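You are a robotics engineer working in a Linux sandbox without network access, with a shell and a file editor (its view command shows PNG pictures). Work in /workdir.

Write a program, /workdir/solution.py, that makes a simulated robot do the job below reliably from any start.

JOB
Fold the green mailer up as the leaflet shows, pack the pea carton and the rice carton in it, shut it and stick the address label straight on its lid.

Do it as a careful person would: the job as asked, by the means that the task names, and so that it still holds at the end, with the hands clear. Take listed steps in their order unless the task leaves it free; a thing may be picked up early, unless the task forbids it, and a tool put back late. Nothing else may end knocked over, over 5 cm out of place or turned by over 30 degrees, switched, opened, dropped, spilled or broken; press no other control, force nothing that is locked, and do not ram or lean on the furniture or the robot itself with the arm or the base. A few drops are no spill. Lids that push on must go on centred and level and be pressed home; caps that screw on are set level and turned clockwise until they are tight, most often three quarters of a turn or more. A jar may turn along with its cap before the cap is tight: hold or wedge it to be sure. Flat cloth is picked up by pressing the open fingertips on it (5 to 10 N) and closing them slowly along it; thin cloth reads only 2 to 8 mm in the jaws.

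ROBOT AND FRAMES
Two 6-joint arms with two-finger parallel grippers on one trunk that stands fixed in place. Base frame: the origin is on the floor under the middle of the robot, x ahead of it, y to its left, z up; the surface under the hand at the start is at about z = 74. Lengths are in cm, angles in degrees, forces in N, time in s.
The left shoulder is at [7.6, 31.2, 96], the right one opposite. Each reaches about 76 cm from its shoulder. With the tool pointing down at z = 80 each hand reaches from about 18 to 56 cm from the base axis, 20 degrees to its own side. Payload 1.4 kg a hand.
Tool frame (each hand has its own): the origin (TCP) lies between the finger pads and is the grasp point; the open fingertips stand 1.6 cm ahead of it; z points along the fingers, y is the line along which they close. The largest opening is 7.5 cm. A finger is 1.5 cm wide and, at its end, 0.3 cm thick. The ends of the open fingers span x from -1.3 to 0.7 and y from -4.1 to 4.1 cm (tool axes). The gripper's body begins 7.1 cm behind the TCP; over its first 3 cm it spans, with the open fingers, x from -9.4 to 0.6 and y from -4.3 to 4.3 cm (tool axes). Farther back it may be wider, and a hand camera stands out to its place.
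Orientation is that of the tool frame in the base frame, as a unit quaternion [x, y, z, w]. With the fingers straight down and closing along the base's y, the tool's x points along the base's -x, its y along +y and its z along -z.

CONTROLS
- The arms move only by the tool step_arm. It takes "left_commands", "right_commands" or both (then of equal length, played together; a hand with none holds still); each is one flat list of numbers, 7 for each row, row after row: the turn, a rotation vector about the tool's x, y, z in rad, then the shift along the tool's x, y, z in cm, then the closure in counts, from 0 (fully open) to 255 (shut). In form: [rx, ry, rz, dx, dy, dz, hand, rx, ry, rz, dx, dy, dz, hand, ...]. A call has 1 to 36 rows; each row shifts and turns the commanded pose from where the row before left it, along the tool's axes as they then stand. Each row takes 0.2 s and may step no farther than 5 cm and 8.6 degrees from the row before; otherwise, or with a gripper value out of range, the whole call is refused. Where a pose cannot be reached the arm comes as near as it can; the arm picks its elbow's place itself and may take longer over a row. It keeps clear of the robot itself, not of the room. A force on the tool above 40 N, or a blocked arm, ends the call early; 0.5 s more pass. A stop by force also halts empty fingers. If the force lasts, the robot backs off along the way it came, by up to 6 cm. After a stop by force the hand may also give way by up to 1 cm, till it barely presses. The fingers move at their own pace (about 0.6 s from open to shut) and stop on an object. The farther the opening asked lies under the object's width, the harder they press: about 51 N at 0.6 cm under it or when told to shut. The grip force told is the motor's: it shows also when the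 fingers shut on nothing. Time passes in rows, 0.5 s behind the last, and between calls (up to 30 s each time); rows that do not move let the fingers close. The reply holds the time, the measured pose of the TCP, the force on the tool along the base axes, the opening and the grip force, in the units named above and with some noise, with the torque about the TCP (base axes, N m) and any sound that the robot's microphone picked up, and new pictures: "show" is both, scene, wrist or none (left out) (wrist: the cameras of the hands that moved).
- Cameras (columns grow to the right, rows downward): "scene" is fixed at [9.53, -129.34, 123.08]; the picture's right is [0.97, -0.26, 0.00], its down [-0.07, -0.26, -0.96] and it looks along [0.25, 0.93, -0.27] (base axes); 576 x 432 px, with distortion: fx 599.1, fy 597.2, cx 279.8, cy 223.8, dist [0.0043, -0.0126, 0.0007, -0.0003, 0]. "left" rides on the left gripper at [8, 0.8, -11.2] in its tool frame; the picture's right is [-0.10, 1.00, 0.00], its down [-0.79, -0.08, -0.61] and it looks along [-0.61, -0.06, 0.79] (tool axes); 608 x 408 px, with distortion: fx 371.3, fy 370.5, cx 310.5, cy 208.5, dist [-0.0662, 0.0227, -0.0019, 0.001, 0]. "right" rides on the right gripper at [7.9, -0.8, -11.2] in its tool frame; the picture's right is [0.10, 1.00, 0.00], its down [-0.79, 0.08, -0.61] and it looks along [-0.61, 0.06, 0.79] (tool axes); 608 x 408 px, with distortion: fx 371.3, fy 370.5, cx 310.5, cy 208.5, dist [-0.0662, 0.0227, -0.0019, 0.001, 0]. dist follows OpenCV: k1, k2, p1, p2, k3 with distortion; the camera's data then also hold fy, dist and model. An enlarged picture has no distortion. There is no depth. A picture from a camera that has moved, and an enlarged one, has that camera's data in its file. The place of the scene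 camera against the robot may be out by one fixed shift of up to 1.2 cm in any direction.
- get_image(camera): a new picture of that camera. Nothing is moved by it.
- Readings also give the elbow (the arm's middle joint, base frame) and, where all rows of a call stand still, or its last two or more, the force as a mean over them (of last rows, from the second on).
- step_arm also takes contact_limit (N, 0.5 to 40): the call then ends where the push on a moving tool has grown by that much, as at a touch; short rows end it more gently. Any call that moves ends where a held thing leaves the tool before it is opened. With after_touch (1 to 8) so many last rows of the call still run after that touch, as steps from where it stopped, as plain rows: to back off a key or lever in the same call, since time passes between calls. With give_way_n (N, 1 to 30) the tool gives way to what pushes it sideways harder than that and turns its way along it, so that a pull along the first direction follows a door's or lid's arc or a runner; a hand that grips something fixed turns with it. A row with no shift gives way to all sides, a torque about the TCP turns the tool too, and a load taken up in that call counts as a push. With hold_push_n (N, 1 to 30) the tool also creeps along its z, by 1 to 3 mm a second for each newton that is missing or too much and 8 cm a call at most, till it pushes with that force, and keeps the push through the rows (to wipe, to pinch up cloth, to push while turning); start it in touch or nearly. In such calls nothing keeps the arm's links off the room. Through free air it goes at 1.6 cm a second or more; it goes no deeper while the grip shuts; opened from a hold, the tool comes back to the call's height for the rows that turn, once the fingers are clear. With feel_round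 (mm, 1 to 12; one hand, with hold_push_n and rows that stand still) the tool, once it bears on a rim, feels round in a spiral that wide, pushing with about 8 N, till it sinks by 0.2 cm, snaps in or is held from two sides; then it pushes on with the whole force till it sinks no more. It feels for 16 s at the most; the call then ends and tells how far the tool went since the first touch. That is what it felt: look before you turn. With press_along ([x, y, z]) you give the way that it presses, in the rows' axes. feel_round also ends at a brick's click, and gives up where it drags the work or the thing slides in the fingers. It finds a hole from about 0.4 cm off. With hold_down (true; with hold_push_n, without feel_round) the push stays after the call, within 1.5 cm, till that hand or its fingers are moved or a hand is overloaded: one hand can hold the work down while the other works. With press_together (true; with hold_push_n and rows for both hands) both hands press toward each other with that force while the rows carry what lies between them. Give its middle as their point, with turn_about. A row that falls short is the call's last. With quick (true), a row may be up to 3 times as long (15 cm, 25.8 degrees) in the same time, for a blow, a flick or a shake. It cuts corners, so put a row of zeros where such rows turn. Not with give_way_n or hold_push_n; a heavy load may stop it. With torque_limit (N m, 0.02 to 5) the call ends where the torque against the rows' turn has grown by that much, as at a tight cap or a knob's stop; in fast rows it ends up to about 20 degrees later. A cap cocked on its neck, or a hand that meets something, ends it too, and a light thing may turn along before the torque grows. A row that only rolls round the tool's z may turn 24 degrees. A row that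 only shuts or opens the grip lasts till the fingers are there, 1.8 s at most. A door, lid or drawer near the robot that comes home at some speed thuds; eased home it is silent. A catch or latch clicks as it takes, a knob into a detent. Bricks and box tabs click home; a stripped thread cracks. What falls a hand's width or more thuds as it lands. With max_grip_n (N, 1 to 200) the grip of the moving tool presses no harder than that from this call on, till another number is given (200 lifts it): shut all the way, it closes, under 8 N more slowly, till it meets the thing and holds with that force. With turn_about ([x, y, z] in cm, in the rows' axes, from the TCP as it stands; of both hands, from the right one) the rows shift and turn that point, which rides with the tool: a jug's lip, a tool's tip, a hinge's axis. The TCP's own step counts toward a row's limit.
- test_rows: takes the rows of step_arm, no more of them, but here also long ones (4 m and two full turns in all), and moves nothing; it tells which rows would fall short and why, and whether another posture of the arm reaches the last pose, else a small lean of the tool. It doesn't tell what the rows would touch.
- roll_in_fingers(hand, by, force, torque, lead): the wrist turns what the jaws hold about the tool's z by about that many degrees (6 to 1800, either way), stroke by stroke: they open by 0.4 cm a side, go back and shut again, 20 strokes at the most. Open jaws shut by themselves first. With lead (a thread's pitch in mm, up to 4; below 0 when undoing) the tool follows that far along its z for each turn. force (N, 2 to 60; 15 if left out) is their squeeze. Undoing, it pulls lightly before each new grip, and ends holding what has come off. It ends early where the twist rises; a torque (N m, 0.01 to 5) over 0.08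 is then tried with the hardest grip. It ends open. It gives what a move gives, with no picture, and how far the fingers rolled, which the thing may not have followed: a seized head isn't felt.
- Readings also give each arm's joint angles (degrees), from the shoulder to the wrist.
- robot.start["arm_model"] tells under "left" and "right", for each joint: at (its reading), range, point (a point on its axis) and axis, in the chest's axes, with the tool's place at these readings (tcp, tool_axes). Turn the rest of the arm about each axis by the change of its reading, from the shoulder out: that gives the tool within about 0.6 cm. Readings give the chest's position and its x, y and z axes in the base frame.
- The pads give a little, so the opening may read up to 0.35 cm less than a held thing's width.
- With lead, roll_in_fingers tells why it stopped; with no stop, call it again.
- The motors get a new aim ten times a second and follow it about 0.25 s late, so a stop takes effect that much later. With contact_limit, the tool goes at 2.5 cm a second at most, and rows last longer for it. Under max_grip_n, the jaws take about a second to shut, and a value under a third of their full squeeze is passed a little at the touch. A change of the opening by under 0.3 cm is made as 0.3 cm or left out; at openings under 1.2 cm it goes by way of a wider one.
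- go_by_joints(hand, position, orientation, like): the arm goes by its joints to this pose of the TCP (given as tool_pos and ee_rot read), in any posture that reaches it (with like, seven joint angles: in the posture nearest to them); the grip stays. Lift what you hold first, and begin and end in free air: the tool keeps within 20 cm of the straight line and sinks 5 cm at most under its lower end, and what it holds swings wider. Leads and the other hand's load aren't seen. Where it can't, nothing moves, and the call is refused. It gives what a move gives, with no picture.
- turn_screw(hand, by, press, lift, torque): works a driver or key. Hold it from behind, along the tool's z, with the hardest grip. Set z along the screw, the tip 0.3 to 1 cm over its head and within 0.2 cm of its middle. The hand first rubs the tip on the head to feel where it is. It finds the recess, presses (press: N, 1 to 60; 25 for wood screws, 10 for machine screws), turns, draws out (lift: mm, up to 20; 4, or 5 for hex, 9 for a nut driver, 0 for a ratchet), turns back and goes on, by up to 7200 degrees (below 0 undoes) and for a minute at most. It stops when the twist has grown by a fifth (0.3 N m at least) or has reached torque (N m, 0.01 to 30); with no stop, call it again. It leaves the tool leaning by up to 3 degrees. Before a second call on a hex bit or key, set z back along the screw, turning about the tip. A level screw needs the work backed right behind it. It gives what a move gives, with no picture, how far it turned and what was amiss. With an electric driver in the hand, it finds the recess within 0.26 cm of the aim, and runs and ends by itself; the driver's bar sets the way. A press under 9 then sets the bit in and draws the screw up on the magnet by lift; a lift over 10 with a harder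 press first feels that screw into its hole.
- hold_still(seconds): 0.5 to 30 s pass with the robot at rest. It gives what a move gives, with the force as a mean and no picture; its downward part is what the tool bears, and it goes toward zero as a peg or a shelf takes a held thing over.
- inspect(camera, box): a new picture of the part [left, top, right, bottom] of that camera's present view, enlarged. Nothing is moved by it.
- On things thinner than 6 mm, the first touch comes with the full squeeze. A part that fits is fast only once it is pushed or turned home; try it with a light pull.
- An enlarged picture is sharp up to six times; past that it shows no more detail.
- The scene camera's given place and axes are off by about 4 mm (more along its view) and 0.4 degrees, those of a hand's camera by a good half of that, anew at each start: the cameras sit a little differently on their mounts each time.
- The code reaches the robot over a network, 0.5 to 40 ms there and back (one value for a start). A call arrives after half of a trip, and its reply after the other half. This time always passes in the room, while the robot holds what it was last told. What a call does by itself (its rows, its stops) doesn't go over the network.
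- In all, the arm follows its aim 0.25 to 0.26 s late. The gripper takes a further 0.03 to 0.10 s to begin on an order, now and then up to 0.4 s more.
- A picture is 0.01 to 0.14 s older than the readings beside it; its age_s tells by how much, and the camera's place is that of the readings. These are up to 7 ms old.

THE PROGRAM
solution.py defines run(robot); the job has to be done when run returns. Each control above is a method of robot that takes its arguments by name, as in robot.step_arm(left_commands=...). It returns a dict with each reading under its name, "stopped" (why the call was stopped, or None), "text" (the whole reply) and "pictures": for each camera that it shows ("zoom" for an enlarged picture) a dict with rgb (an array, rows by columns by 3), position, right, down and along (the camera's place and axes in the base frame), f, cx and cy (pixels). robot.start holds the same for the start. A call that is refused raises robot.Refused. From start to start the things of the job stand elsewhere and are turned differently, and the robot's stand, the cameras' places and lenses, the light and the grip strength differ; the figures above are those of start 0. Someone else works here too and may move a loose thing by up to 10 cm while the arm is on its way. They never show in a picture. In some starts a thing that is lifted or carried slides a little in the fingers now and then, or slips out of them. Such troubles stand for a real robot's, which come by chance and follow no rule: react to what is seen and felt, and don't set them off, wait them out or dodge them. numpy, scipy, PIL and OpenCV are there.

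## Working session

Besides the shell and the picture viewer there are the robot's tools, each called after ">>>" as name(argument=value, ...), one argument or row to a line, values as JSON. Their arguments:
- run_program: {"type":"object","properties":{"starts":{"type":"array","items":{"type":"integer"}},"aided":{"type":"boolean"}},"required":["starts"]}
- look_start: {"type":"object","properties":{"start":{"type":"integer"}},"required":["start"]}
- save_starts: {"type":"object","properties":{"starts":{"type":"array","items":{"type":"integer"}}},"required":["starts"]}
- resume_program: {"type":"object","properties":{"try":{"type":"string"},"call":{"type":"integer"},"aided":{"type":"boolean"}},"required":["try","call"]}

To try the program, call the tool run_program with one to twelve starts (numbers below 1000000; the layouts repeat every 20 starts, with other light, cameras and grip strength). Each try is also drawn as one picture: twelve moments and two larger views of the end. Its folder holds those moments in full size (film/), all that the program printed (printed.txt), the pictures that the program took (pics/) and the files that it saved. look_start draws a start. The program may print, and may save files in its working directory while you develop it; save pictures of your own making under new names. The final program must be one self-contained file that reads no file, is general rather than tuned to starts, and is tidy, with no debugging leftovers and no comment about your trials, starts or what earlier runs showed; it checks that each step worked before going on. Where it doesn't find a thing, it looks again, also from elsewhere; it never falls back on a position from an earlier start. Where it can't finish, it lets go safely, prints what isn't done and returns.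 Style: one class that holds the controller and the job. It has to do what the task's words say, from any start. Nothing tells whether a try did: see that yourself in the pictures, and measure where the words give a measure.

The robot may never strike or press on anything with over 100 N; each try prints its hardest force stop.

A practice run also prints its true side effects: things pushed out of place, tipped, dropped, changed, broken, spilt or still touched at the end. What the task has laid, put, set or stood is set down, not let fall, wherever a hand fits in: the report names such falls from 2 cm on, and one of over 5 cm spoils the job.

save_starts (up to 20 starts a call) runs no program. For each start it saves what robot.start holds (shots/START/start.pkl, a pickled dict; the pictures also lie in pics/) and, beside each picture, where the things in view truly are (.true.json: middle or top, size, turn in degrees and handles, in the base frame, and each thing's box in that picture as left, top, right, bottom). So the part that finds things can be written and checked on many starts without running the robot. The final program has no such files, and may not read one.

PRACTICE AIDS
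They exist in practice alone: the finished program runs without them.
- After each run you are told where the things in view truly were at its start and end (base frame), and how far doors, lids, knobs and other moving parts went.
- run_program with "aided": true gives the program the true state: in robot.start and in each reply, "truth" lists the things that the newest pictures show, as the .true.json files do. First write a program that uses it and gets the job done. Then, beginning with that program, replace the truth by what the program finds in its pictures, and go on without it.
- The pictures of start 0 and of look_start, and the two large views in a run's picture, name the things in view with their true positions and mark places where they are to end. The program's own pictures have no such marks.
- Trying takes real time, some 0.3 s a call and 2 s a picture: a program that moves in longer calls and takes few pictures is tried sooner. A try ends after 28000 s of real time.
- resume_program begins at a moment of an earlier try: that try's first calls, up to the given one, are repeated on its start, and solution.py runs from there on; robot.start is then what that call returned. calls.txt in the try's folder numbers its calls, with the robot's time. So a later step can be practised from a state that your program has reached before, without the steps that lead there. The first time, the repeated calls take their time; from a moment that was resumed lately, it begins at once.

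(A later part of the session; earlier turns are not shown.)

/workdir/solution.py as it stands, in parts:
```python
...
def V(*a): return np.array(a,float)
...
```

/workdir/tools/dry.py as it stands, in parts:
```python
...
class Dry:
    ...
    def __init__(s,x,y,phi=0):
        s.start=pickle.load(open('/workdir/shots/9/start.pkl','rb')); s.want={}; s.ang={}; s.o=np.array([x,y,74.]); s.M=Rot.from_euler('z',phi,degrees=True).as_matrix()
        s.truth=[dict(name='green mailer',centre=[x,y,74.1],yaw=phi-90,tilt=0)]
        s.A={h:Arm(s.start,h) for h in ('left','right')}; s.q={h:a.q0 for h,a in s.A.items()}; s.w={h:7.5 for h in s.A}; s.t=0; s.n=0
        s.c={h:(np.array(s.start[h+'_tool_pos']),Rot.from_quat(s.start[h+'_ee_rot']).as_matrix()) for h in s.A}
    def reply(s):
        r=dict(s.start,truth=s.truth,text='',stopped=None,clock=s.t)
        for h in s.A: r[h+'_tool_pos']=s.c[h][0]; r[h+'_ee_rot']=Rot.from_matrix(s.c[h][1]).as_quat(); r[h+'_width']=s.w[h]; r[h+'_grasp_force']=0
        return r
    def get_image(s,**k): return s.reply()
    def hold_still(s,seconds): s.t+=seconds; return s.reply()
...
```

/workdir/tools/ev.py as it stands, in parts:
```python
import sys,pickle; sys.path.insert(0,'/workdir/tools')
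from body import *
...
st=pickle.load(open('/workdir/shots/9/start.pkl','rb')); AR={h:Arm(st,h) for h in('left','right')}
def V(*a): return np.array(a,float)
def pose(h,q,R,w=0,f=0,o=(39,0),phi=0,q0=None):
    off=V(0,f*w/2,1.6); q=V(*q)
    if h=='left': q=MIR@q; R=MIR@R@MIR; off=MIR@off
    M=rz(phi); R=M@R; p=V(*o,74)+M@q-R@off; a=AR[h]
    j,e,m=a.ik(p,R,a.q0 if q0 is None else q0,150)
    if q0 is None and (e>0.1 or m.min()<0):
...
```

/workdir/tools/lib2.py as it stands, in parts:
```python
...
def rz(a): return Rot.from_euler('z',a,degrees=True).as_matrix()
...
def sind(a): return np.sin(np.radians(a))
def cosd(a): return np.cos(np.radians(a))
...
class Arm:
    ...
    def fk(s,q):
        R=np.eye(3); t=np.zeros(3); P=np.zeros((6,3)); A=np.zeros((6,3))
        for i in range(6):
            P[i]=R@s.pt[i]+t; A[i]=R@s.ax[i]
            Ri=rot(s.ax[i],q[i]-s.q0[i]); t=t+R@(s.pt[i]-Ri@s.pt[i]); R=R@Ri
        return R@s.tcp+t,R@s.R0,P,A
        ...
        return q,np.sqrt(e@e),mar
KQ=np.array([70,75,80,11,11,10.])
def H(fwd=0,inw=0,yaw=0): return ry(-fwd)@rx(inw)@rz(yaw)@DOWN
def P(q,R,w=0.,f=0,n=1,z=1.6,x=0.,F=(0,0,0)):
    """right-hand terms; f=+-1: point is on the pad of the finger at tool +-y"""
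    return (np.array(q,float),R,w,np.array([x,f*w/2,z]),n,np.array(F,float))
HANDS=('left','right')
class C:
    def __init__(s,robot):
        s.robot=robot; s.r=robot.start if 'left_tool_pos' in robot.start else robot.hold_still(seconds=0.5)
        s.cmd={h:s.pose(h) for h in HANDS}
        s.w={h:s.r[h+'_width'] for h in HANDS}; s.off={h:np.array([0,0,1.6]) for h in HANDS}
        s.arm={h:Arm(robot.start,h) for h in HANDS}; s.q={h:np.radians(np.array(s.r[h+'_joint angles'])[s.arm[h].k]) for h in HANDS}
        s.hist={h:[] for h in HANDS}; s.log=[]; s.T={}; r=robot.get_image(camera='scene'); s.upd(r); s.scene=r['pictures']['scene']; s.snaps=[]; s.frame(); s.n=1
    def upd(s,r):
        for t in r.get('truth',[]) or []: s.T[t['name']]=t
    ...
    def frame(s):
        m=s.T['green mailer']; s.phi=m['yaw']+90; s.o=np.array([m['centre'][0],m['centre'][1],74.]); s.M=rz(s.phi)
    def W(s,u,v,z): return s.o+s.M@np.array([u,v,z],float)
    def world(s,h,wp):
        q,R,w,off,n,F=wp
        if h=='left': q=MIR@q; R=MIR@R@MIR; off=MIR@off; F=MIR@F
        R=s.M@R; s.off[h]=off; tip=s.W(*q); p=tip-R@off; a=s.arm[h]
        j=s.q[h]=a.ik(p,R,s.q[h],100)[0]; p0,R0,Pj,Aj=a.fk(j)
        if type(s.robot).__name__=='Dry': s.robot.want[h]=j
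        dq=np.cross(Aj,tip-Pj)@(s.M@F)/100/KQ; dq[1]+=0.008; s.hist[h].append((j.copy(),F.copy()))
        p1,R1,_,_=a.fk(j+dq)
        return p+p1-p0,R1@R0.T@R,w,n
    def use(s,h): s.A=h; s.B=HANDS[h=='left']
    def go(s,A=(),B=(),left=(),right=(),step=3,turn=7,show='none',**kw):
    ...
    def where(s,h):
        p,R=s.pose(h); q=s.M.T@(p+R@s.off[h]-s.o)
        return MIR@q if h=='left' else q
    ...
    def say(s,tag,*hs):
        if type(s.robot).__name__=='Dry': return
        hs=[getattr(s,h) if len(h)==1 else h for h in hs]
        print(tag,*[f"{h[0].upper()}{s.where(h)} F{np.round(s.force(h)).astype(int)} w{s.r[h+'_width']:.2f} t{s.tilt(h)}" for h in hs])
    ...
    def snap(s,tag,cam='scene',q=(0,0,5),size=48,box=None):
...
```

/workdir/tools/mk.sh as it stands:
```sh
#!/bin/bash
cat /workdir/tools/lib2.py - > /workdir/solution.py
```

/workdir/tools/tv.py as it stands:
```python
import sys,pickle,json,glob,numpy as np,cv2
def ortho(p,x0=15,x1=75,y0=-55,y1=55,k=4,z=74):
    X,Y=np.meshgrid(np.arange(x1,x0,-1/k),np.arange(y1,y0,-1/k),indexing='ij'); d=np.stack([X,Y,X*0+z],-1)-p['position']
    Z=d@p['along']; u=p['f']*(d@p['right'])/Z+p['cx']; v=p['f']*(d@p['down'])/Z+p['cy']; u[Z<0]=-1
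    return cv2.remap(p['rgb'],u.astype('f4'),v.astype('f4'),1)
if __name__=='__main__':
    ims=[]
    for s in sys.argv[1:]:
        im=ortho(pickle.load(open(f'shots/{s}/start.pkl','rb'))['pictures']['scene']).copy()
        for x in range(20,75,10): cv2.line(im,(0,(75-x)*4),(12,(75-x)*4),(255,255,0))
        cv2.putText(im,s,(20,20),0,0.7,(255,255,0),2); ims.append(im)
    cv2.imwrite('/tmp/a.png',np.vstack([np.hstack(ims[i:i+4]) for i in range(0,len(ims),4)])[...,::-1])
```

```bash
cd /workdir; cat > tools/geo.py <<'EOF'
import numpy as np,json
HALF=[(28.15,0),(28.15,6.65),(27.42,8.2),(26.1,8.75),(23.55,8.78),(22.8,9.38),(21.26,13.6),(16.76,13.6),(14.15,12.27),(11.82,9.4),(11.26,10.2),(11.05,13.3),(9.7,15.78),(6.5,15.8),(5.88,15.85),(5.58,21.6),(-5.58,21.6),(-5.88,15.85),(-9.7,15.78),(-11.05,13.3),(-11.48,10.05),(-11.48,0)]
OUT=np.array(HALF+[(u,-v) for u,v in HALF[::-1]])
XE=dict(enumerate([24.5,22,34,28,24,25,25,19.5,19,20,24,28,33,25,20.5,24,29,25,23,23]))
def r2(a): a=np.radians(a); return np.array([[np.cos(a),-np.sin(a)],[np.sin(a),np.cos(a)]])
def truth(s):
    T={}
    for c in ('left','right','scene'):
        for t in json.load(open(f'/workdir/shots/{s}/pics/000_{c}.true.json'))['things']: T[t['name']]=t
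    return T
def boards(T):
    a,b=T['pea carton'],T['rice carton']; m=(np.array(a['centre'][:2])+b['centre'][:2])/2; d=np.array(a['centre'][:2])-b['centre'][:2]
    yaw=np.degrees(np.arctan2(d[1],d[0])); box=np.array([(16,8.5),(16,-8.5),(-16,-8.5),(-16,8.5)])
    l=T['address label']; y=l['yaw']+90; c=np.array(l['centre'][:2])+r2(y)@[8.6,0]
    return m+box@r2(yaw).T, c+box@r2(y).T
EOF
cat > /tmp/v.py <<'EOF'
import sys; sys.path.insert(0,'/workdir/tools')
from tv import *; from geo import *
ims=[]; k=3
for s in range(20):
    im=ortho(pickle.load(open(f'shots/{s}/start.pkl','rb'))['pictures']['scene'],x0=15,x1=95,k=k).copy()
    T=truth(s); G,L=boards(T)
    px=lambda P:np.int32(np.c_[(55-P[:,1])*k,(95-P[:,0])*k])
    yc=np.clip(0,L[:,1].max()+23,G[:,1].min()-23); xc=max(37.5,XE[s]+14.5)
    cv2.polylines(im,[px(G),px(L)],True,(255,0,0)); cv2.polylines(im,[px(OUT+[xc,yc])],True,(0,255,255))
    cv2.putText(im,f'{s} {xc:.0f},{yc:.0f}',(5,15),0,0.5,(255,255,0),1); ims.append(im)
cv2.imwrite('/tmp/a.png',np.vstack([np.hstack(ims[i:i+5]) for i in range(0,20,5)])[...,::-1])
EOF
python3 /tmp/v.py
```

```text
(no output)
```

View /tmp/a.png

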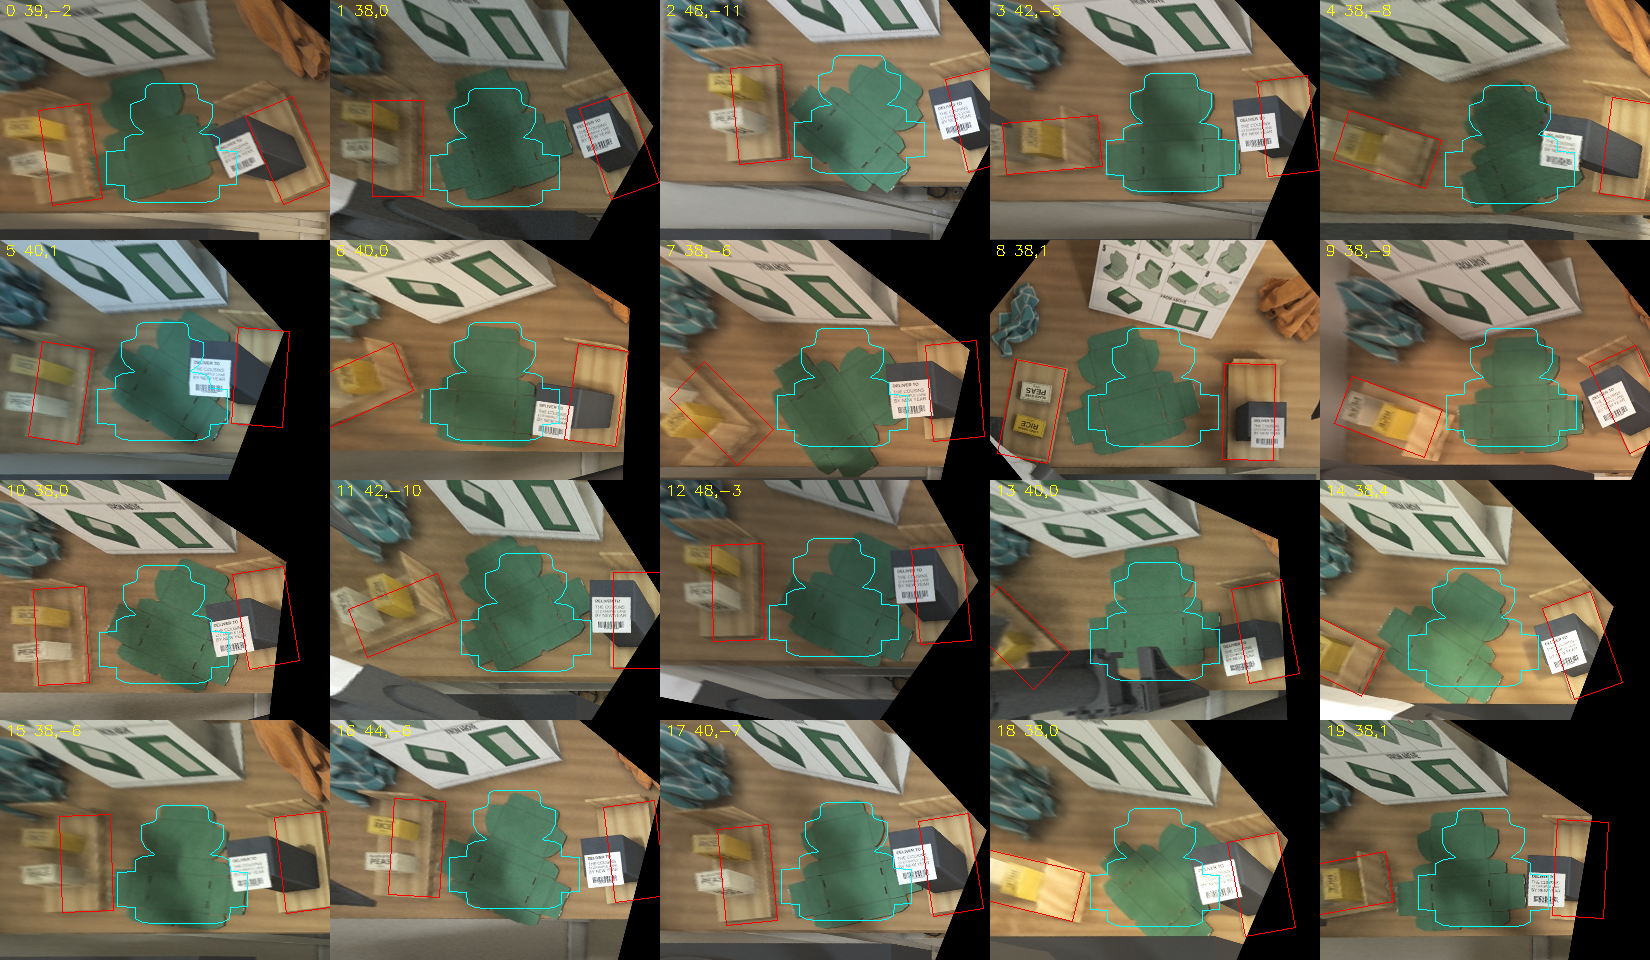

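```bash
cd /workdir; python3 - <<'EOF'
s=open('tools/lib2.py').read()
s=s.replace("""/100/KQ; dq[1]+=0.008; s.hist[h].append((j.copy(),F.copy()))
""","""/100/KQ; s.hist[h].append((j.copy(),F.copy()))
        s.fr[h]=np.clip(s.fr[h]+(j+dq-s.last[h])/0.007,-1,1); s.last[h]=j+dq; dq=dq+s.fr[h]*FRIC
""")
s=s.replace("KQ=np.array([70,75,80,11,11,10.])","KQ=np.array([70,75,80,11,11,10.]); FRIC=np.radians([0.15,0.55,0.3,0.2,0.3,0.2])")
s=s.replace("        s.hist={h:[] for h in HANDS};","        s.fr={h:np.zeros(6) for h in HANDS}; s.last=dict(s.q); s.upd(robot.start)\n        s.hist={h:[] for h in HANDS};")
s=s.replace("""    def W(s,u,v,z)""","""    def look(s):
        if type(s.robot).__name__!='Dry': s.upd(s.robot.get_image(camera='scene')); s.n+=1
        s.frame()
    def W(s,u,v,z)""")
s+='''def V(*a): return np.array(a,float)
def reach(h,p,least=0):
    """tilt (fwd,inw) that the hand needs at world point p"""
    d=V(p[0]-6,(p[1] if h=='right' else -p[1])+30); r=np.linalg.norm(d)
    return d/r*np.clip((r-45)*2.2,least,45)
'''
open('tools/lib2.py','w').write(s)
EOF
cat > tools/s0.py <<'EOF'
LAY=[(42,-0.3),(41.4,-4.9),(48.4,-8.8),(42.6,-6.7),(38.8,-15.7),(43.8,0.2),(38,4.1),(35.3,-3.7),(37.6,8.3),(36.7,-9.1),(40.4,-1.9),(47,-12.1),(47.8,-8),(43.7,-0.7),(36.1,15.2),(37.7,-6.8),(42.4,-5.4),(38.5,-10.5),(36.2,0.7),(38.3,8.2)]
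XE=[24.5,22,34,28,24,25,25,19.5,19,20,24,28,33,25,20.5,24,29,25,23,23]
def target(c):
    k=np.argmin(np.linalg.norm(np.array(LAY)-c.o[:2],axis=1)); T=c.T; r2=lambda a:rz(a)[:2,:2]
    a,b=[np.array(T[n+' carton']['centre'][:2]) for n in ('pea','rice')]; d=a-b; box=V((16,8.5),(16,-8.5),(-16,-8.5),(-16,8.5))
    G=(a+b)/2+box@r2(np.degrees(np.arctan2(d[1],d[0]))).T; l=T['address label']; y=l['yaw']+90
    L=l['centre'][:2]+r2(y)@[8.6,0]+box@r2(y).T
    return max(37.5,XE[k]+14.7),np.clip(0,L[:,1].max()+24,G[:,1].min()-24)
def drag(c,x,y,N=10):
    o,phi=c.o-V(0,0,74),c.phi; goal=V(x,y,0); c.o=V(0,0,74); c.M=np.eye(3)
    sg={'left':1,'right':-1}; mir=lambda h,p:MIR@p if h=='left' else p
    at=lambda h,t:o+(goal-o)*t+rz(phi*(0.5-t))@V(0,12*sg[h],0.3)
    R={h:H(*(reach(h,at(h,0))+reach(h,at(h,1)))/2+V(3,8),90) for h in HANDS}
    wp=lambda h,p,**k:P(mir(h,p),R[h],**k)
    both=lambda f:c.go(**{h:f(h) for h in HANDS})
    both(lambda h:[wp(h,at(h,0)+V(0,4*sg[h],14)),wp(h,at(h,0)+V(0,0,2))])
    both(lambda h:[wp(h,at(h,0),n=3),wp(h,at(h,0),n=4,F=(0,0,-N))])
    tip=lambda h:mir(h,c.where(h)); e={h:tip(h)-at(h,0) for h in HANDS}
    def push(h,p,d,k=0.75,n=2): d=d*V(1,1,0); return wp(h,p,n=n,F=mir(h,k*N*d/max(np.linalg.norm(d),1e-6)+V(0,0,-N)))
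    far=max(np.linalg.norm(at(h,1)-at(h,0)) for h in HANDS); ts=np.linspace(0,1,int(far/2)+2)
    both(lambda h:[push(h,at(h,t)+e[h]*V(1,1,0),at(h,t+.01)-at(h,t)) for t in ts])
    aim={h:at(h,1)+e[h]*V(1,1,0) for h in HANDS}; add={h:0 for h in HANDS}
    for i in range(3):
        err={h:(aim[h]-tip(h))*V(1,1,0) for h in HANDS}; print('drag err',*err.values())
        if max(map(np.linalg.norm,err.values()))<0.8: break
        both(lambda h:[push(h,aim[h]+err[h]*0.7*(i+1),err[h],0.75*min(1,np.linalg.norm(err[h])),5)])
    p={h:tip(h)*V(1,1,0)+V(0,0,.3) for h in HANDS}
    both(lambda h:[wp(h,p[h],n=2,F=(0,0,-N)),wp(h,p[h],n=2),wp(h,p[h]+V(0,0,4),n=2),wp(h,p[h]+V(0,4*sg[h],12))])
    c.look(); print('goal',x,y,'got',c.o,c.phi)
EOF
cat > tools/s1.py <<'EOF'
def stage1(c,top=146,hold=10):
    c.use('right' if c.o[1]>1 else 'left')
    RR=lambda t,i=0:H(t,i,90); v=-4.5
    RL=H(5+2*max(0,c.o[0]-42),32,22); hq=V(8.6,-3,0.3)
    arc=lambda a,r=17.6:V(6.15-r*cosd(a),v,r*sind(a))
    frc=lambda a,N,T:N*V(cosd(a),0.2,-sind(a))+T*V(sind(a),0,cosd(a))
    c.go(B=[P(hq+(0,-8,12),RL),P(hq+(0,0,2),RL)],A=[P((-13,v-6,12),RR(3),7,1),P((-13,v,2.5),RR(3),7,1)])
    c.go(B=[P(hq,RL,n=3),P(hq,RL,F=(0,0,-19),n=6)])
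    for t,i,N in ((2,0,6),(2,-4,6),(3,4,7),(0,0,8),(5,-2,5),(0,-7,7)):
        R=RR(t,i); e=arc(0)
        c.go(A=[P((-13,v,1.2),R,7,1),P((-12.6,v,0),R,7,1,n=3,F=(0,0,-1)),P(e,R,7,1,n=4,F=(N+2,0.2*N,-2)),P(e,R,7,1,n=2,F=(N,0.2*N,-1))])
        a=c.where(c.A); c.say('edge','A','B')
        c.go(A=[P(arc(k),RR(t-0.55*k,i),7,1,n=4,F=frc(k,N,2)) for k in (4,9,14)]); b=c.where(c.A)
        ok=b[0]-a[0]<1.6
        if ok:
            c.go(A=[P(arc(k),RR(t-0.55*k,i),7,1,n=3,F=frc(k,N,2)) for k in (21,29)]); b=c.where(c.A); ok=b[0]-a[0]<3.4
        print('lift',t,i,N,b-a,ok)
        if ok: break
        c.go(A=[P(b+V(0,0,1),R,7,1),P((-13,v,3),R,7,1)]); c.look()
    c.snap('up')
    c.go(A=[P(arc(20),RR(-5,i),7,1,n=2,F=frc(20,3,0)),P(arc(13),RR(0,i),7,1,n=2),P(arc(12,20),RR(10,i),7,1,n=2)]); c.snap('rest'); c.frame()
    v=-6.5; T=RR(34,45); d=2.6*V(sind(34),0,-cosd(34))-V(0.1,0,0.1)
    c.go(A=[P((-12,v-2,8),T,6,1),P((-12.5,v,1.2),T,6,1),P((-10,v,1.2),T,6,1,n=3)]+[P(arc(a)+d,T,6,1,n=2,F=frc(a,0,2)) for a in (15,25,36,48)]); c.say('under','A'); c.snap('under')
    c.go(A=[P(arc(48)+d,T,0,1,n=5,F=frc(48,0,2)),P(arc(48)+d,T,0,1,n=2,F=frc(48,0,2))]); c.say('pinch','A'); c.snap('pinch')
    c.go(B=[P(hq+(0,0,0),RL,n=3),P(hq+(3,-3,6),RL),P(hq+(0,-20,14),RL)])
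    wall=lambda a,t,f,w=0,r=2.7,n=2,b=0:P(arc(a,12.3)+V(-r*cosd(t),0,0.15+r*sind(t))+b*RR(90-t,45)[:,2],RR(90-t,45),w,0,n=n,F=(0,0,-f))
    c.go(A=[wall(38,60,3),wall(28,65,4),wall(17,70,4),wall(7,75,4),wall(0,80,5),wall(0,90,5)]); c.say('down','A'); c.snap('down')
    if c.o[0]>41: c.o[0]=41; c.go(A=[wall(0,90,1,n=6)])
    c.go(A=[wall(0,t,5) for t in np.linspace(100,top,5)]); c.say('fold','A'); c.snap('fold')
    c.robot.hold_still(seconds=hold); c.n+=1
    c.go(A=[wall(0,t,3) for t in np.linspace(top-10,87,5)]+[wall(0,87,1,w=4,n=4),wall(0,87,0,w=4,b=-8)]); c.snap('front')
EOF
(cat tools/s0.py tools/s1.py; cat <<'EOF'
def run(robot):
    c=C(robot); drag(c,*target(c)); c.snap('dragged'); stage1(c)
EOF
) | tools/mk.sh
```

```text
(no output)
```

>>> run_program(
  starts=[2,7,14,0],
  aided=true,
)

```text
start 2: the program crashed; ended at 0 s after 0 calls; force stops 0; side effects: none; picture: runs/033_start2/film.png
truly, at the start (base frame, cm): green mailer middle [48.4, -8.8, 74.1], turned -129.0 degrees; pea carton middle [51.5, 21.0, 76.3], turned -82.0 degrees; green mailer inside top [48.7, -9.1, 74.3], turned -129.0 degrees; rice carton middle [62.4, 22.0, 76.3], turned -89.0 degrees; address label middle [46.7, -54.3, 82.4], turned -76.0 degrees; green mailer right front ear middle [33.6, -13.2, 74.1], turned to -0.0 degrees (shut 90.0, open 0.0); green mailer right wall top middle [38.2, -21.2, 74.1], turned to 0.0 degrees (shut 90.0, open 0.0); green mailer right inner wall middle [36.4, -23.5, 74.1], turned to 0.0 degrees (shut 90.0, open 0.0); green mailer right outer wall middle [40.1, -18.9, 74.1], turned to 0.0 degrees (shut 90.0, open 0.0); green mailer front wall middle [41.6, -3.3, 74.1], turned to 0.0 degrees (shut 90.0, open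 0.0); green mailer right back ear middle [47.0, -24.2, 74.1], turned to 0.0 degrees (shut 90.0, open 0.0); green mailer back wall middle [55.2, -14.4, 74.1], turned to -0.0 degrees (shut 90.0, open 0.0); green mailer right lid wing middle [55.0, -28.6, 74.1], turned to 0.0 degrees (shut 90.0, open 0.0); green mailer left front ear middle [49.7, 6.5, 74.1], turned to -0.0 degrees (shut 90.0, open 0.0); green mailer left outer wall middle [56.6, 1.2, 74.1], turned to 0.0 degrees (shut 90.0, open 0.0); green mailer lid middle [61.9, -19.9, 74.1], turned to 0.0 degrees (shut 90.0, open 0.0)
truly, at the end (base frame, cm): green mailer middle [48.4, -8.8, 74.1], turned -129.0 degrees; pea carton middle [51.5, 21.0, 76.3], turned -82.0 degrees; green mailer inside top [48.7, -9.1, 74.3], turned -129.0 degrees; rice carton middle [62.4, 22.0, 76.3], turned -89.0 degrees; address label middle [46.7, -54.3, 82.4], turned -76.0 degrees; green mailer right front ear middle [33.6, -13.2, 74.1], turned to -0.0 degrees (shut 90.0, open 0.0); green mailer right wall top middle [38.2, -21.2, 74.1], turned to 0.0 degrees (shut 90.0, open 0.0); green mailer right inner wall middle [36.4, -23.5, 74.1], turned to 0.0 degrees (shut 90.0, open 0.0); green mailer right outer wall middle [40.1, -18.9, 74.1], turned to 0.0 degrees (shut 90.0, open 0.0); green mailer front wall middle [41.6, -3.3, 74.1], turned to 0.0 degrees (shut 90.0, open 0.0); green mailer right back ear middle [47.0, -24.2, 74.1], turned to 0.0 degrees (shut 90.0, open 0.0); green mailer back wall middle [55.2, -14.4, 74.1], turned to -0.0 degrees (shut 90.0, open 0.0); green mailer right lid wing middle [55.0, -28.6, 74.1], turned to 0.0 degrees (shut 90.0, open 0.0); green mailer left front ear middle [49.7, 6.5, 74.1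], turned to -0.0 degrees (shut 90.0, open 0.0); green mailer left outer wall middle [56.6, 1.2, 74.1], turned to 0.0 degrees (shut 90.0, open 0.0); green mailer lid middle [61.9, -19.9, 74.1], turned to 0.0 degrees (shut 90.0, open 0.0)
truly, parts that move: green mailer right front ear turns from 90 (shut) to 0 (open) degrees: -0 at the start, -0 to -0 on the way, -0 at the end; green mailer right wall top turns from 90 (shut) to 0 (open) degrees: 0 at the start, 0 to 0 on the way, 0 at the end; green mailer right inner wall turns from 90 (shut) to 0 (open) degrees: 0 at the start, 0 to 0 on the way, 0 at the end; green mailer right outer wall turns from 90 (shut) to 0 (open) degrees: 0 at the start, 0 to 0 on the way, 0 at the end; green mailer front wall turns from 90 (shut) to 0 (open) degrees: 0 at the start, 0 to 0 on the way, 0 at the end; green mailer right back ear turns from 90 (shut) to 0 (open) degrees: 0 at the start, 0 to 0 on the way, 0 at the end; green mailer back wall turns from 90 (shut) to 0 (open) degrees: -0 at the start, -0 to -0 on the way, -0 at the end; green mailer right lid wing turns from 90 (shut) to 0 (open) degrees: 0 at the start, 0 to 0 on the way, 0 at the end
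Traceback (most recent call last):
  File "solution.py", line 207, in run
    c=C(robot); drag(c,*target(c)); c.snap('dragged'); stage1(c)
  File "solution.py", line 55, in __init__
    s.fr={h:np.zeros(6) for h in HANDS}; s.last=dict(s.q); s.upd(robot.start)
                                                           ~~~~~^^^^^^^^^^^^^
  File "solution.py", line 58, in upd
    for t in r.get('truth',[]) or []: s.T[t['name']]=t
                                      ^^^
AttributeError: 'C' object has no attribute 'T'

start 7: the program crashed; ended at 0 s after 0 calls; force stops 0; side effects: none; picture: runs/033_start7/film.png
truly, at the start (base frame, cm): green mailer middle [35.3, -3.7, 74.1], turned -147.0 degrees; pea carton middle [40.9, 38.5, 76.3], turned 138.0 degrees; green mailer inside top [35.5, -4.1, 74.3], turned -147.0 degrees; rice carton middle [33.2, 30.7, 76.3], turned 131.0 degrees; address label middle [36.1, -44.1, 82.4], turned -85.0 degrees; green mailer right back ear middle [29.3, -17.9, 74.1], turned to 0.0 degrees (shut 90.0, open 0.0); green mailer right outer wall middle [24.4, -10.8, 74.1], turned to 0.0 degrees (shut 90.0, open 0.0); green mailer back wall middle [40.1, -11.2, 74.1], turned to -0.0 degrees (shut 90.0, open 0.0); green mailer right wall top middle [21.9, -12.4, 74.1], turned to 0.0 degrees (shut 90.0, open 0.0); green mailer right inner wall middle [19.4, -14.0, 74.1], turned to 0.0 degrees (shut 90.0, open 0.0); green mailer right lid wing middle [35.5, -24.6, 74.1], turned to 0.0 degrees (shut 90.0, open 0.0); green mailer right front ear middle [19.9, -3.3, 74.1], turned to -0.0 degrees (shut 90.0, open 0.0); green mailer lid middle [44.8, -18.4, 74.1], turned to 0.0 degrees (shut 90.0, open 0.0); green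 mailer front wall middle [30.6, 3.6, 74.1], turned to 0.0 degrees (shut 90.0, open 0.0); green mailer left front ear middle [41.3, 10.4, 74.1], turned to -0.0 degrees (shut 90.0, open 0.0); parcel goods board middle [37.0, 34.6, 75.9], turned 135.0 degrees
truly, at the end (base frame, cm): green mailer middle [35.3, -3.7, 74.1], turned -147.0 degrees; pea carton middle [40.9, 38.5, 76.3], turned 138.0 degrees; green mailer inside top [35.5, -4.1, 74.3], turned -147.0 degrees; rice carton middle [33.2, 30.7, 76.3], turned 131.0 degrees; address label middle [36.1, -44.1, 82.4], turned -85.0 degrees; green mailer right back ear middle [29.3, -17.9, 74.1], turned to 0.0 degrees (shut 90.0, open 0.0); green mailer right outer wall middle [24.4, -10.8, 74.1], turned to 0.0 degrees (shut 90.0, open 0.0); green mailer back wall middle [40.1, -11.2, 74.1], turned to -0.0 degrees (shut 90.0, open 0.0); green mailer right wall top middle [21.9, -12.4, 74.1], turned to 0.0 degrees (shut 90.0, open 0.0); green mailer right inner wall middle [19.4, -14.0, 74.1], turned to 0.0 degrees (shut 90.0, open 0.0); green mailer right lid wing middle [35.5, -24.6, 74.1], turned to 0.0 degrees (shut 90.0, open 0.0); green mailer right front ear middle [19.9, -3.3, 74.1], turned to -0.0 degrees (shut 90.0, open 0.0); green mailer lid middle [44.8, -18.4, 74.1], turned to 0.0 degrees (shut 90.0, open 0.0); green mailer front wall middle [30.6, 3.6, 74.1], turned to 0.0 degrees (shut 90.0, open 0.0); green mailer left front ear middle [41.3, 10.4, 74.1], turned to -0.0 degrees (shut 90.0, open 0.0); parcel goods board middle [37.0, 34.6, 75.9], turned 135.0 degrees
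truly, parts that move: green mailer right back ear turns from 90 (shut) to 0 (open) degrees: 0 at the start, 0 to 0 on the way, 0 at the end; green mailer right outer wall turns from 90 (shut) to 0 (open) degrees: 0 at the start, 0 to 0 on the way, 0 at the end; green mailer back wall turns from 90 (shut) to 0 (open) degrees: -0 at the start, -0 to -0 on the way, -0 at the end; green mailer right wall top turns from 90 (shut) to 0 (open) degrees: 0 at the start, 0 to 0 on the way, 0 at the end; green mailer right inner wall turns from 90 (shut) to 0 (open) degrees: 0 at the start, 0 to 0 on the way, 0 at the end; green mailer right lid wing turns from 90 (shut) to 0 (open) degrees: 0 at the start, 0 to 0 on the way, 0 at the end; green mailer right front ear turns from 90 (shut) to 0 (open) degrees: -0 at the start, -0 to -0 on the way, -0 at the end; green mailer lid turns from 90 (shut) to 0 (open) degrees: 0 at the start, 0 to 0 on the way, 0 at the end
Traceback (most recent call last):
  File "solution.py", line 207, in run
    c=C(robot); drag(c,*target(c)); c.snap('dragged'); stage1(c)
  File "solution.py", line 55, in __init__
    s.fr={h:np.zeros(6) for h in HANDS}; s.last=dict(s.q); s.upd(robot.start)
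                                                           ~~~~~^^^^^^^^^^^^^
  File "solution.py", line 58, in upd
    for t in r.get('truth',[]) or []: s.T[t['name']]=t
                                      ^^^
AttributeError: 'C' object has no attribute 'T'

start 14: the program crashed; ended at 0 s after 0 calls; force stops 0; side effects: none; picture: runs/033_start14/film.png
truly, at the start (base frame, cm): green mailer middle [36.1, 15.2, 74.1], turned -122.0 degrees; pea carton middle [39.9, 56.7, 76.3], turned 157.0 degrees; green mailer inside top [36.4, 14.9, 74.3], turned -122.0 degrees; rice carton middle [35.1, 46.8, 76.3], turned 150.0 degrees; address label middle [31.7, -35.3, 82.4], turned -71.0 degrees; green mailer right wall top middle [27.6, 1.6, 74.1], turned to 0.0 degrees (shut 90.0, open 0.0); green mailer right outer wall middle [29.2, 4.1, 74.1], turned to 0.0 degrees (shut 90.0, open 0.0); green mailer right inner wall middle [26.0, -0.9, 74.1], turned to 0.0 degrees (shut 90.0, open 0.0); green mailer right front ear middle [22.0, 9.0, 74.1], turned to -0.0 degrees (shut 90.0, open 0.0); green mailer right back ear middle [36.7, -0.2, 74.1], turned to 0.0 degrees (shut 90.0, open 0.0); green mailer front wall middle [28.6, 19.8, 74.1], turned to 0.0 degrees (shut 90.0, open 0.0); green mailer back wall middle [43.5, 10.5, 74.1], turned to -0.0 degrees (shut 90.0, open 0.0); green mailer right lid wing middle [45.1, -3.6, 74.1], turned to 0.0 degrees (shut 90.0, open 0.0); parcel goods board middle [37.5, 51.7, 75.9], turned 154.0 degrees; green mailer lid middle [50.8, 5.9, 74.1], turned to -0.0 degrees (shut 90.0, open 0.0); green mailer left outer wall middle [42.9, 26.2, 74.1], turned to 0.0 degrees (shut 90.0, open 0.0)
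truly, at the end (base frame, cm): green mailer middle [36.1, 15.2, 74.1], turned -122.0 degrees; pea carton middle [39.9, 56.7, 76.3], turned 157.0 degrees; green mailer inside top [36.4, 14.9, 74.3], turned -122.0 degrees; rice carton middle [35.1, 46.8, 76.3], turned 150.0 degrees; address label middle [31.7, -35.3, 82.4], turned -71.0 degrees; green mailer right wall top middle [27.6, 1.6, 74.1], turned to 0.0 degrees (shut 90.0, open 0.0); green mailer right outer wall middle [29.2, 4.1, 74.1], turned to 0.0 degrees (shut 90.0, open 0.0); green mailer right inner wall middle [26.0, -0.9, 74.1], turned to 0.0 degrees (shut 90.0, open 0.0); green mailer right front ear middle [22.0, 9.0, 74.1], turned to -0.0 degrees (shut 90.0, open 0.0); green mailer right back ear middle [36.7, -0.2, 74.1], turned to 0.0 degrees (shut 90.0, open 0.0); green mailer front wall middle [28.6, 19.8, 74.1], turned to 0.0 degrees (shut 90.0, open 0.0); green mailer back wall middle [43.5, 10.5, 74.1], turned to -0.0 degrees (shut 90.0, open 0.0); green mailer right lid wing middle [45.1, -3.6, 74.1], turned to 0.0 degrees (shut 90.0, open 0.0); parcel goods board middle [37.5, 51.7, 75.9], turned 154.0 degrees; green mailer lid middle [50.8, 5.9, 74.1], turned to -0.0 degrees (shut 90.0, open 0.0); green mailer left outer wall middle [42.9, 26.2, 74.1], turned to 0.0 degrees (shut 90.0, open 0.0)
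truly, parts that move: green mailer right wall top turns from 90 (shut) to 0 (open) degrees: 0 at the start, 0 to 0 on the way, 0 at the end; green mailer right outer wall turns from 90 (shut) to 0 (open) degrees: 0 at the start, 0 to 0 on the way, 0 at the end; green mailer right inner wall turns from 90 (shut) to 0 (open) degrees: 0 at the start, 0 to 0 on the way, 0 at the end; green mailer right front ear turns from 90 (shut) to 0 (open) degrees: -0 at the start, -0 to -0 on the way, -0 at the end; green mailer right back ear turns from 90 (shut) to 0 (open) degrees: 0 at the start, 0 to 0 on the way, 0 at the end; green mailer front wall turns from 90 (shut) to 0 (open) degrees: 0 at the start, 0 to 0 on the way, 0 at the end; green mailer back wall turns from 90 (shut) to 0 (open) degrees: -0 at the start, -0 to -0 on the way, -0 at the end; green mailer right lid wing turns from 90 (shut) to 0 (open) degrees: 0 at the start, 0 to 0 on the way, 0 at the end
Traceback (most recent call last):
  File "solution.py", line 207, in run
    c=C(robot); drag(c,*target(c)); c.snap('dragged'); stage1(c)
  File "solution.py", line 55, in __init__
    s.fr={h:np.zeros(6) for h in HANDS}; s.last=dict(s.q); s.upd(robot.start)
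                                                           ~~~~~^^^^^^^^^^^^^
  File "solution.py", line 58, in upd
    for t in r.get('truth',[]) or []: s.T[t['name']]=t
                                      ^^^
AttributeError: 'C' object has no attribute 'T'

start 0: the program crashed; ended at 0 s after 0 calls; force stops 0; side effects: none; picture: runs/033_start0/film.png
truly, at the start (base frame, cm): green mailer middle [42.0, -0.3, 74.1], turned -75.0 degrees; pea carton middle [38.1, 30.7, 76.3], turned -78.0 degrees; green mailer inside top [42.4, -0.2, 74.3], turned -75.0 degrees; rice carton middle [49.0, 32.3, 76.3], turned -85.0 degrees; address label middle [36.8, -44.4, 82.4], turned -67.0 degrees; green mailer right front ear middle [36.9, -14.8, 74.1], turned to -0.0 degrees (shut 90.0, open 0.0); green mailer front wall middle [33.5, -2.6, 74.1], turned to 0.0 degrees (shut 90.0, open 0.0); green mailer right outer wall middle [45.4, -12.8, 74.1], turned to 0.0 degrees (shut 90.0, open 0.0); green mailer right wall top middle [46.2, -15.7, 74.1], turned to 0.0 degrees (shut 90.0, open 0.0); green mailer right inner wall middle [46.9, -18.5, 74.1], turned to 0.0 degrees (shut 90.0, open 0.0); green mailer left front ear middle [30.3, 9.7, 74.1], turned to -0.0 degrees (shut 90.0, open 0.0); green mailer right back ear middle [53.7, -10.3, 74.1], turned to 0.0 degrees (shut 90.0, open 0.0); green mailer back wall middle [50.5, 2.0, 74.1], turned to -0.0 degrees (shut 90.0, open 0.0); green mailer left outer wall middle [38.6, 12.3, 74.1], turned to 0.0 degrees (shut 90.0, open 0.0); parcel goods board middle [43.6, 31.5, 75.9], turned -81.0 degrees; green mailer left wall top middle [37.8, 15.2, 74.1], turned to 0.0 degrees (shut 90.0, open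 0.0)
truly, at the end (base frame, cm): green mailer middle [42.0, -0.3, 74.1], turned -75.0 degrees; pea carton middle [38.1, 30.7, 76.3], turned -78.0 degrees; green mailer inside top [42.4, -0.2, 74.3], turned -75.0 degrees; rice carton middle [49.0, 32.3, 76.3], turned -85.0 degrees; address label middle [36.8, -44.4, 82.4], turned -67.0 degrees; green mailer right front ear middle [36.9, -14.8, 74.1], turned to -0.0 degrees (shut 90.0, open 0.0); green mailer front wall middle [33.5, -2.6, 74.1], turned to 0.0 degrees (shut 90.0, open 0.0); green mailer right outer wall middle [45.4, -12.8, 74.1], turned to 0.0 degrees (shut 90.0, open 0.0); green mailer right wall top middle [46.2, -15.7, 74.1], turned to 0.0 degrees (shut 90.0, open 0.0); green mailer right inner wall middle [46.9, -18.5, 74.1], turned to 0.0 degrees (shut 90.0, open 0.0); green mailer left front ear middle [30.3, 9.7, 74.1], turned to -0.0 degrees (shut 90.0, open 0.0); green mailer right back ear middle [53.7, -10.3, 74.1], turned to 0.0 degrees (shut 90.0, open 0.0); green mailer back wall middle [50.5, 2.0, 74.1], turned to -0.0 degrees (shut 90.0, open 0.0); green mailer left outer wall middle [38.6, 12.3, 74.1], turned to 0.0 degrees (shut 90.0, open 0.0); parcel goods board middle [43.6, 31.5, 75.9], turned -81.0 degrees; green mailer left wall top middle [37.8, 15.2, 74.1], turned to 0.0 degrees (shut 90.0, open 0.0)
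truly, parts that move: green mailer right front ear turns from 90 (shut) to 0 (open) degrees: -0 at the start, -0 to -0 on the way, -0 at the end; green mailer front wall turns from 90 (shut) to 0 (open) degrees: 0 at the start, 0 to 0 on the way, 0 at the end; green mailer right outer wall turns from 90 (shut) to 0 (open) degrees: 0 at the start, 0 to 0 on the way, 0 at the end; green mailer right wall top turns from 90 (shut) to 0 (open) degrees: 0 at the start, 0 to 0 on the way, 0 at the end; green mailer right inner wall turns from 90 (shut) to 0 (open) degrees: 0 at the start, 0 to 0 on the way, 0 at the end; green mailer left front ear turns from 90 (shut) to 0 (open) degrees: -0 at the start, -0 to -0 on the way, -0 at the end; green mailer right back ear turns from 90 (shut) to 0 (open) degrees: 0 at the start, 0 to 0 on the way, 0 at the end; green mailer back wall turns from 90 (shut) to 0 (open) degrees: -0 at the start, -0 to -0 on the way, -0 at the end
Traceback (most recent call last):
  File "solution.py", line 207, in run
    c=C(robot); drag(c,*target(c)); c.snap('dragged'); stage1(c)
  File "solution.py", line 55, in __init__
    s.fr={h:np.zeros(6) for h in HANDS}; s.last=dict(s.q); s.upd(robot.start)
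                                                           ~~~~~^^^^^^^^^^^^^
  File "solution.py", line 58, in upd
    for t in r.get('truth',[]) or []: s.T[t['name']]=t
                                      ^^^
AttributeError: 'C' object has no attribute 'T'
```

```bash
cd /workdir; sed -i "s/s.last=dict(s.q); s.upd(robot.start)/s.last=dict(s.q); s.T={}; s.upd(robot.start)/; s/s.log=\[\]; s.T={}; /s.log=[]; /" tools/lib2.py
python3 - <<'EOF'
s=open('/workdir/tools/dry.py').read()
s=s.replace("yaw=phi-90,tilt=0)]","yaw=phi-90,tilt=0)]+[dict(name=n,centre=c,yaw=w) for n,c,w in (('pea carton',[40,35,76.3],-80),('rice carton',[51,36,76.3],-85),('address label',[38,-44,82.4],-80))]")
s=s.replace("    def get_image(s,**k): return s.reply()","    def get_image(s,**k): return dict(s.reply(),pictures=s.start['pictures'])")
open('/workdir/tools/dry.py','w').write(s)
EOF
(cat tools/s0.py tools/s1.py; cat <<'EOF'
def run(robot):
    c=C(robot); drag(c,*target(c)); c.snap('dragged'); stage1(c)
EOF
) | tools/mk.sh; python3 tools/dry.py 48.4,-8.8,-1 38,0,0 2>&1 | cut -c1-200
```

```text
== 48.4,-8.8,-1
drag err [ 4.4 -5.7  0. ] [ 1.5 -4.   0. ]
drag err [-4.   7.5  0. ] [0.9 7.9 0. ]
drag err [ 12.8 -14.6   0. ] [  0.4 -15.4   0. ]
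  call 6: left ik -16.9 r18
  call 7: left ik -15.4 r0; right joint -1.8 j6 r13
goal 48.7 0.0 got [48.4 -8.8 74. ] -1.0
-- dragged
  call 8: left ik -10.5 r0
  call 9: arms 2.7 m5-fore r8
  call 10: arms 2.7 m5-fore r0
  call 11: left ik -0.4 r11
lift 2 0 6 [ 1.9 -0.   5.1] False
  call 12: left ik -2.0 r0; left joint -0.1 j4 r0; arms 2.6 m5-fore r2
  call 13: arms 1.2 m5-fore r9
  call 14: arms 1.3 m5-fore r0; left ik -1.6 r11
  call 15: left ik -4.7 r5
lift 2 -4 6 [ 2.1 -0.5  8.3] True
-- up
  call 16: left ik -3.3 r0; arms 1.3 m5-fore r4; left joint 1.0 j4 r3
-- rest
-- under
-- pinch
-- down
  call 22: left ik -0.1 r9; left joint -8.4 j4 r9
-- fold
  call 23: left ik -31.6 r13; left joint -58.4 j4 r16
-- front
t 74
== 38,0,0
drag err [ 8.  -2.5  0. ] [8.  2.5 0. ]
drag err [-9.7  3.4  0. ] [-9.7 -3.4  0. ]
  call 5: left platform -3.3 body r10; right platform -3.3 body r10
drag err [20.5 -9.1  0. ] [20.5  9.1  0. ]
  call 6: left platform -2.7 body r0; right platform -2.7 body r0; arms -3.4 m5-m5 r12; touch -3.4 m5-m5 r12; left ik -18.8 r21; right ik -18.8 r21
  call 7: left ik -17.6 r0; right ik -17.6 r0; arms -2.5 m5-m5 r8; touch -3.1 wrist-body r8
goal 37.7 0.0 got [38.  0. 74.] 0.0
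-- dragged
  call 8: left ik -12.7 r0; right ik -13.6 r0; touch -1.4 finger-finger r2; left joint -1.5 j4 r7
lift 2 0 6 [ 2.4 -0.6  7.5] True
-- up
-- rest
  call 14: left platform -0.2 body r10
-- under
-- pinch
-- down
-- fold
-- front
t 66
```

```bash
cd /workdir; python3 - <<'EOF'
s=open('/workdir/tools/dry.py').read()
s=s.replace("for h in s.A: r[h+'_tool_pos']=s.c[h][0]; r[h+'_ee_rot']=Rot.from_matrix(s.c[h][1]).as_quat();","for h in s.A: c=s.A[h].fk(s.want[h]) if h in s.want else s.c[h]; r[h+'_tool_pos']=c[0]; r[h+'_ee_rot']=Rot.from_matrix(c[1]).as_quat();")
open('/workdir/tools/dry.py','w').write(s)
EOF
python3 tools/dry.py 48.4,-8.8,-1 38,0,0 2>&1 | cut -c1-200
```

```text
== 48.4,-8.8,-1
drag err [ 0. -0. -0.] [0. 0. 0.]
goal 48.7 0.0 got [48.4 -8.8 74. ] -1.0
-- dragged
  call 6: arms 2.6 m5-fore r8
  call 7: arms 2.6 m5-fore r0
  call 8: arms 2.9 m5-fore r0; left ik -0.4 r11
  call 9: left ik -3.9 r5
lift 2 0 6 [-0.2 -2.1  7.6] True
-- up
  call 10: left ik -2.5 r0; arms 2.8 m5-fore r4
-- rest
-- under
-- pinch
-- down
  call 16: left ik -0.1 r9; left joint -8.3 j4 r9
-- fold
-- front
t 57
== 38,0,0
drag err [-0. -0.  0.] [-0.  0.  0.]
goal 37.7 0.0 got [38.  0. 74.] 0.0
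-- dragged
lift 2 0 6 [ 2.2 -0.   8.5] True
-- up
-- rest
  call 11: left platform -0.2 body r10
-- under
-- pinch
-- down
-- fold
-- front
t 54
```

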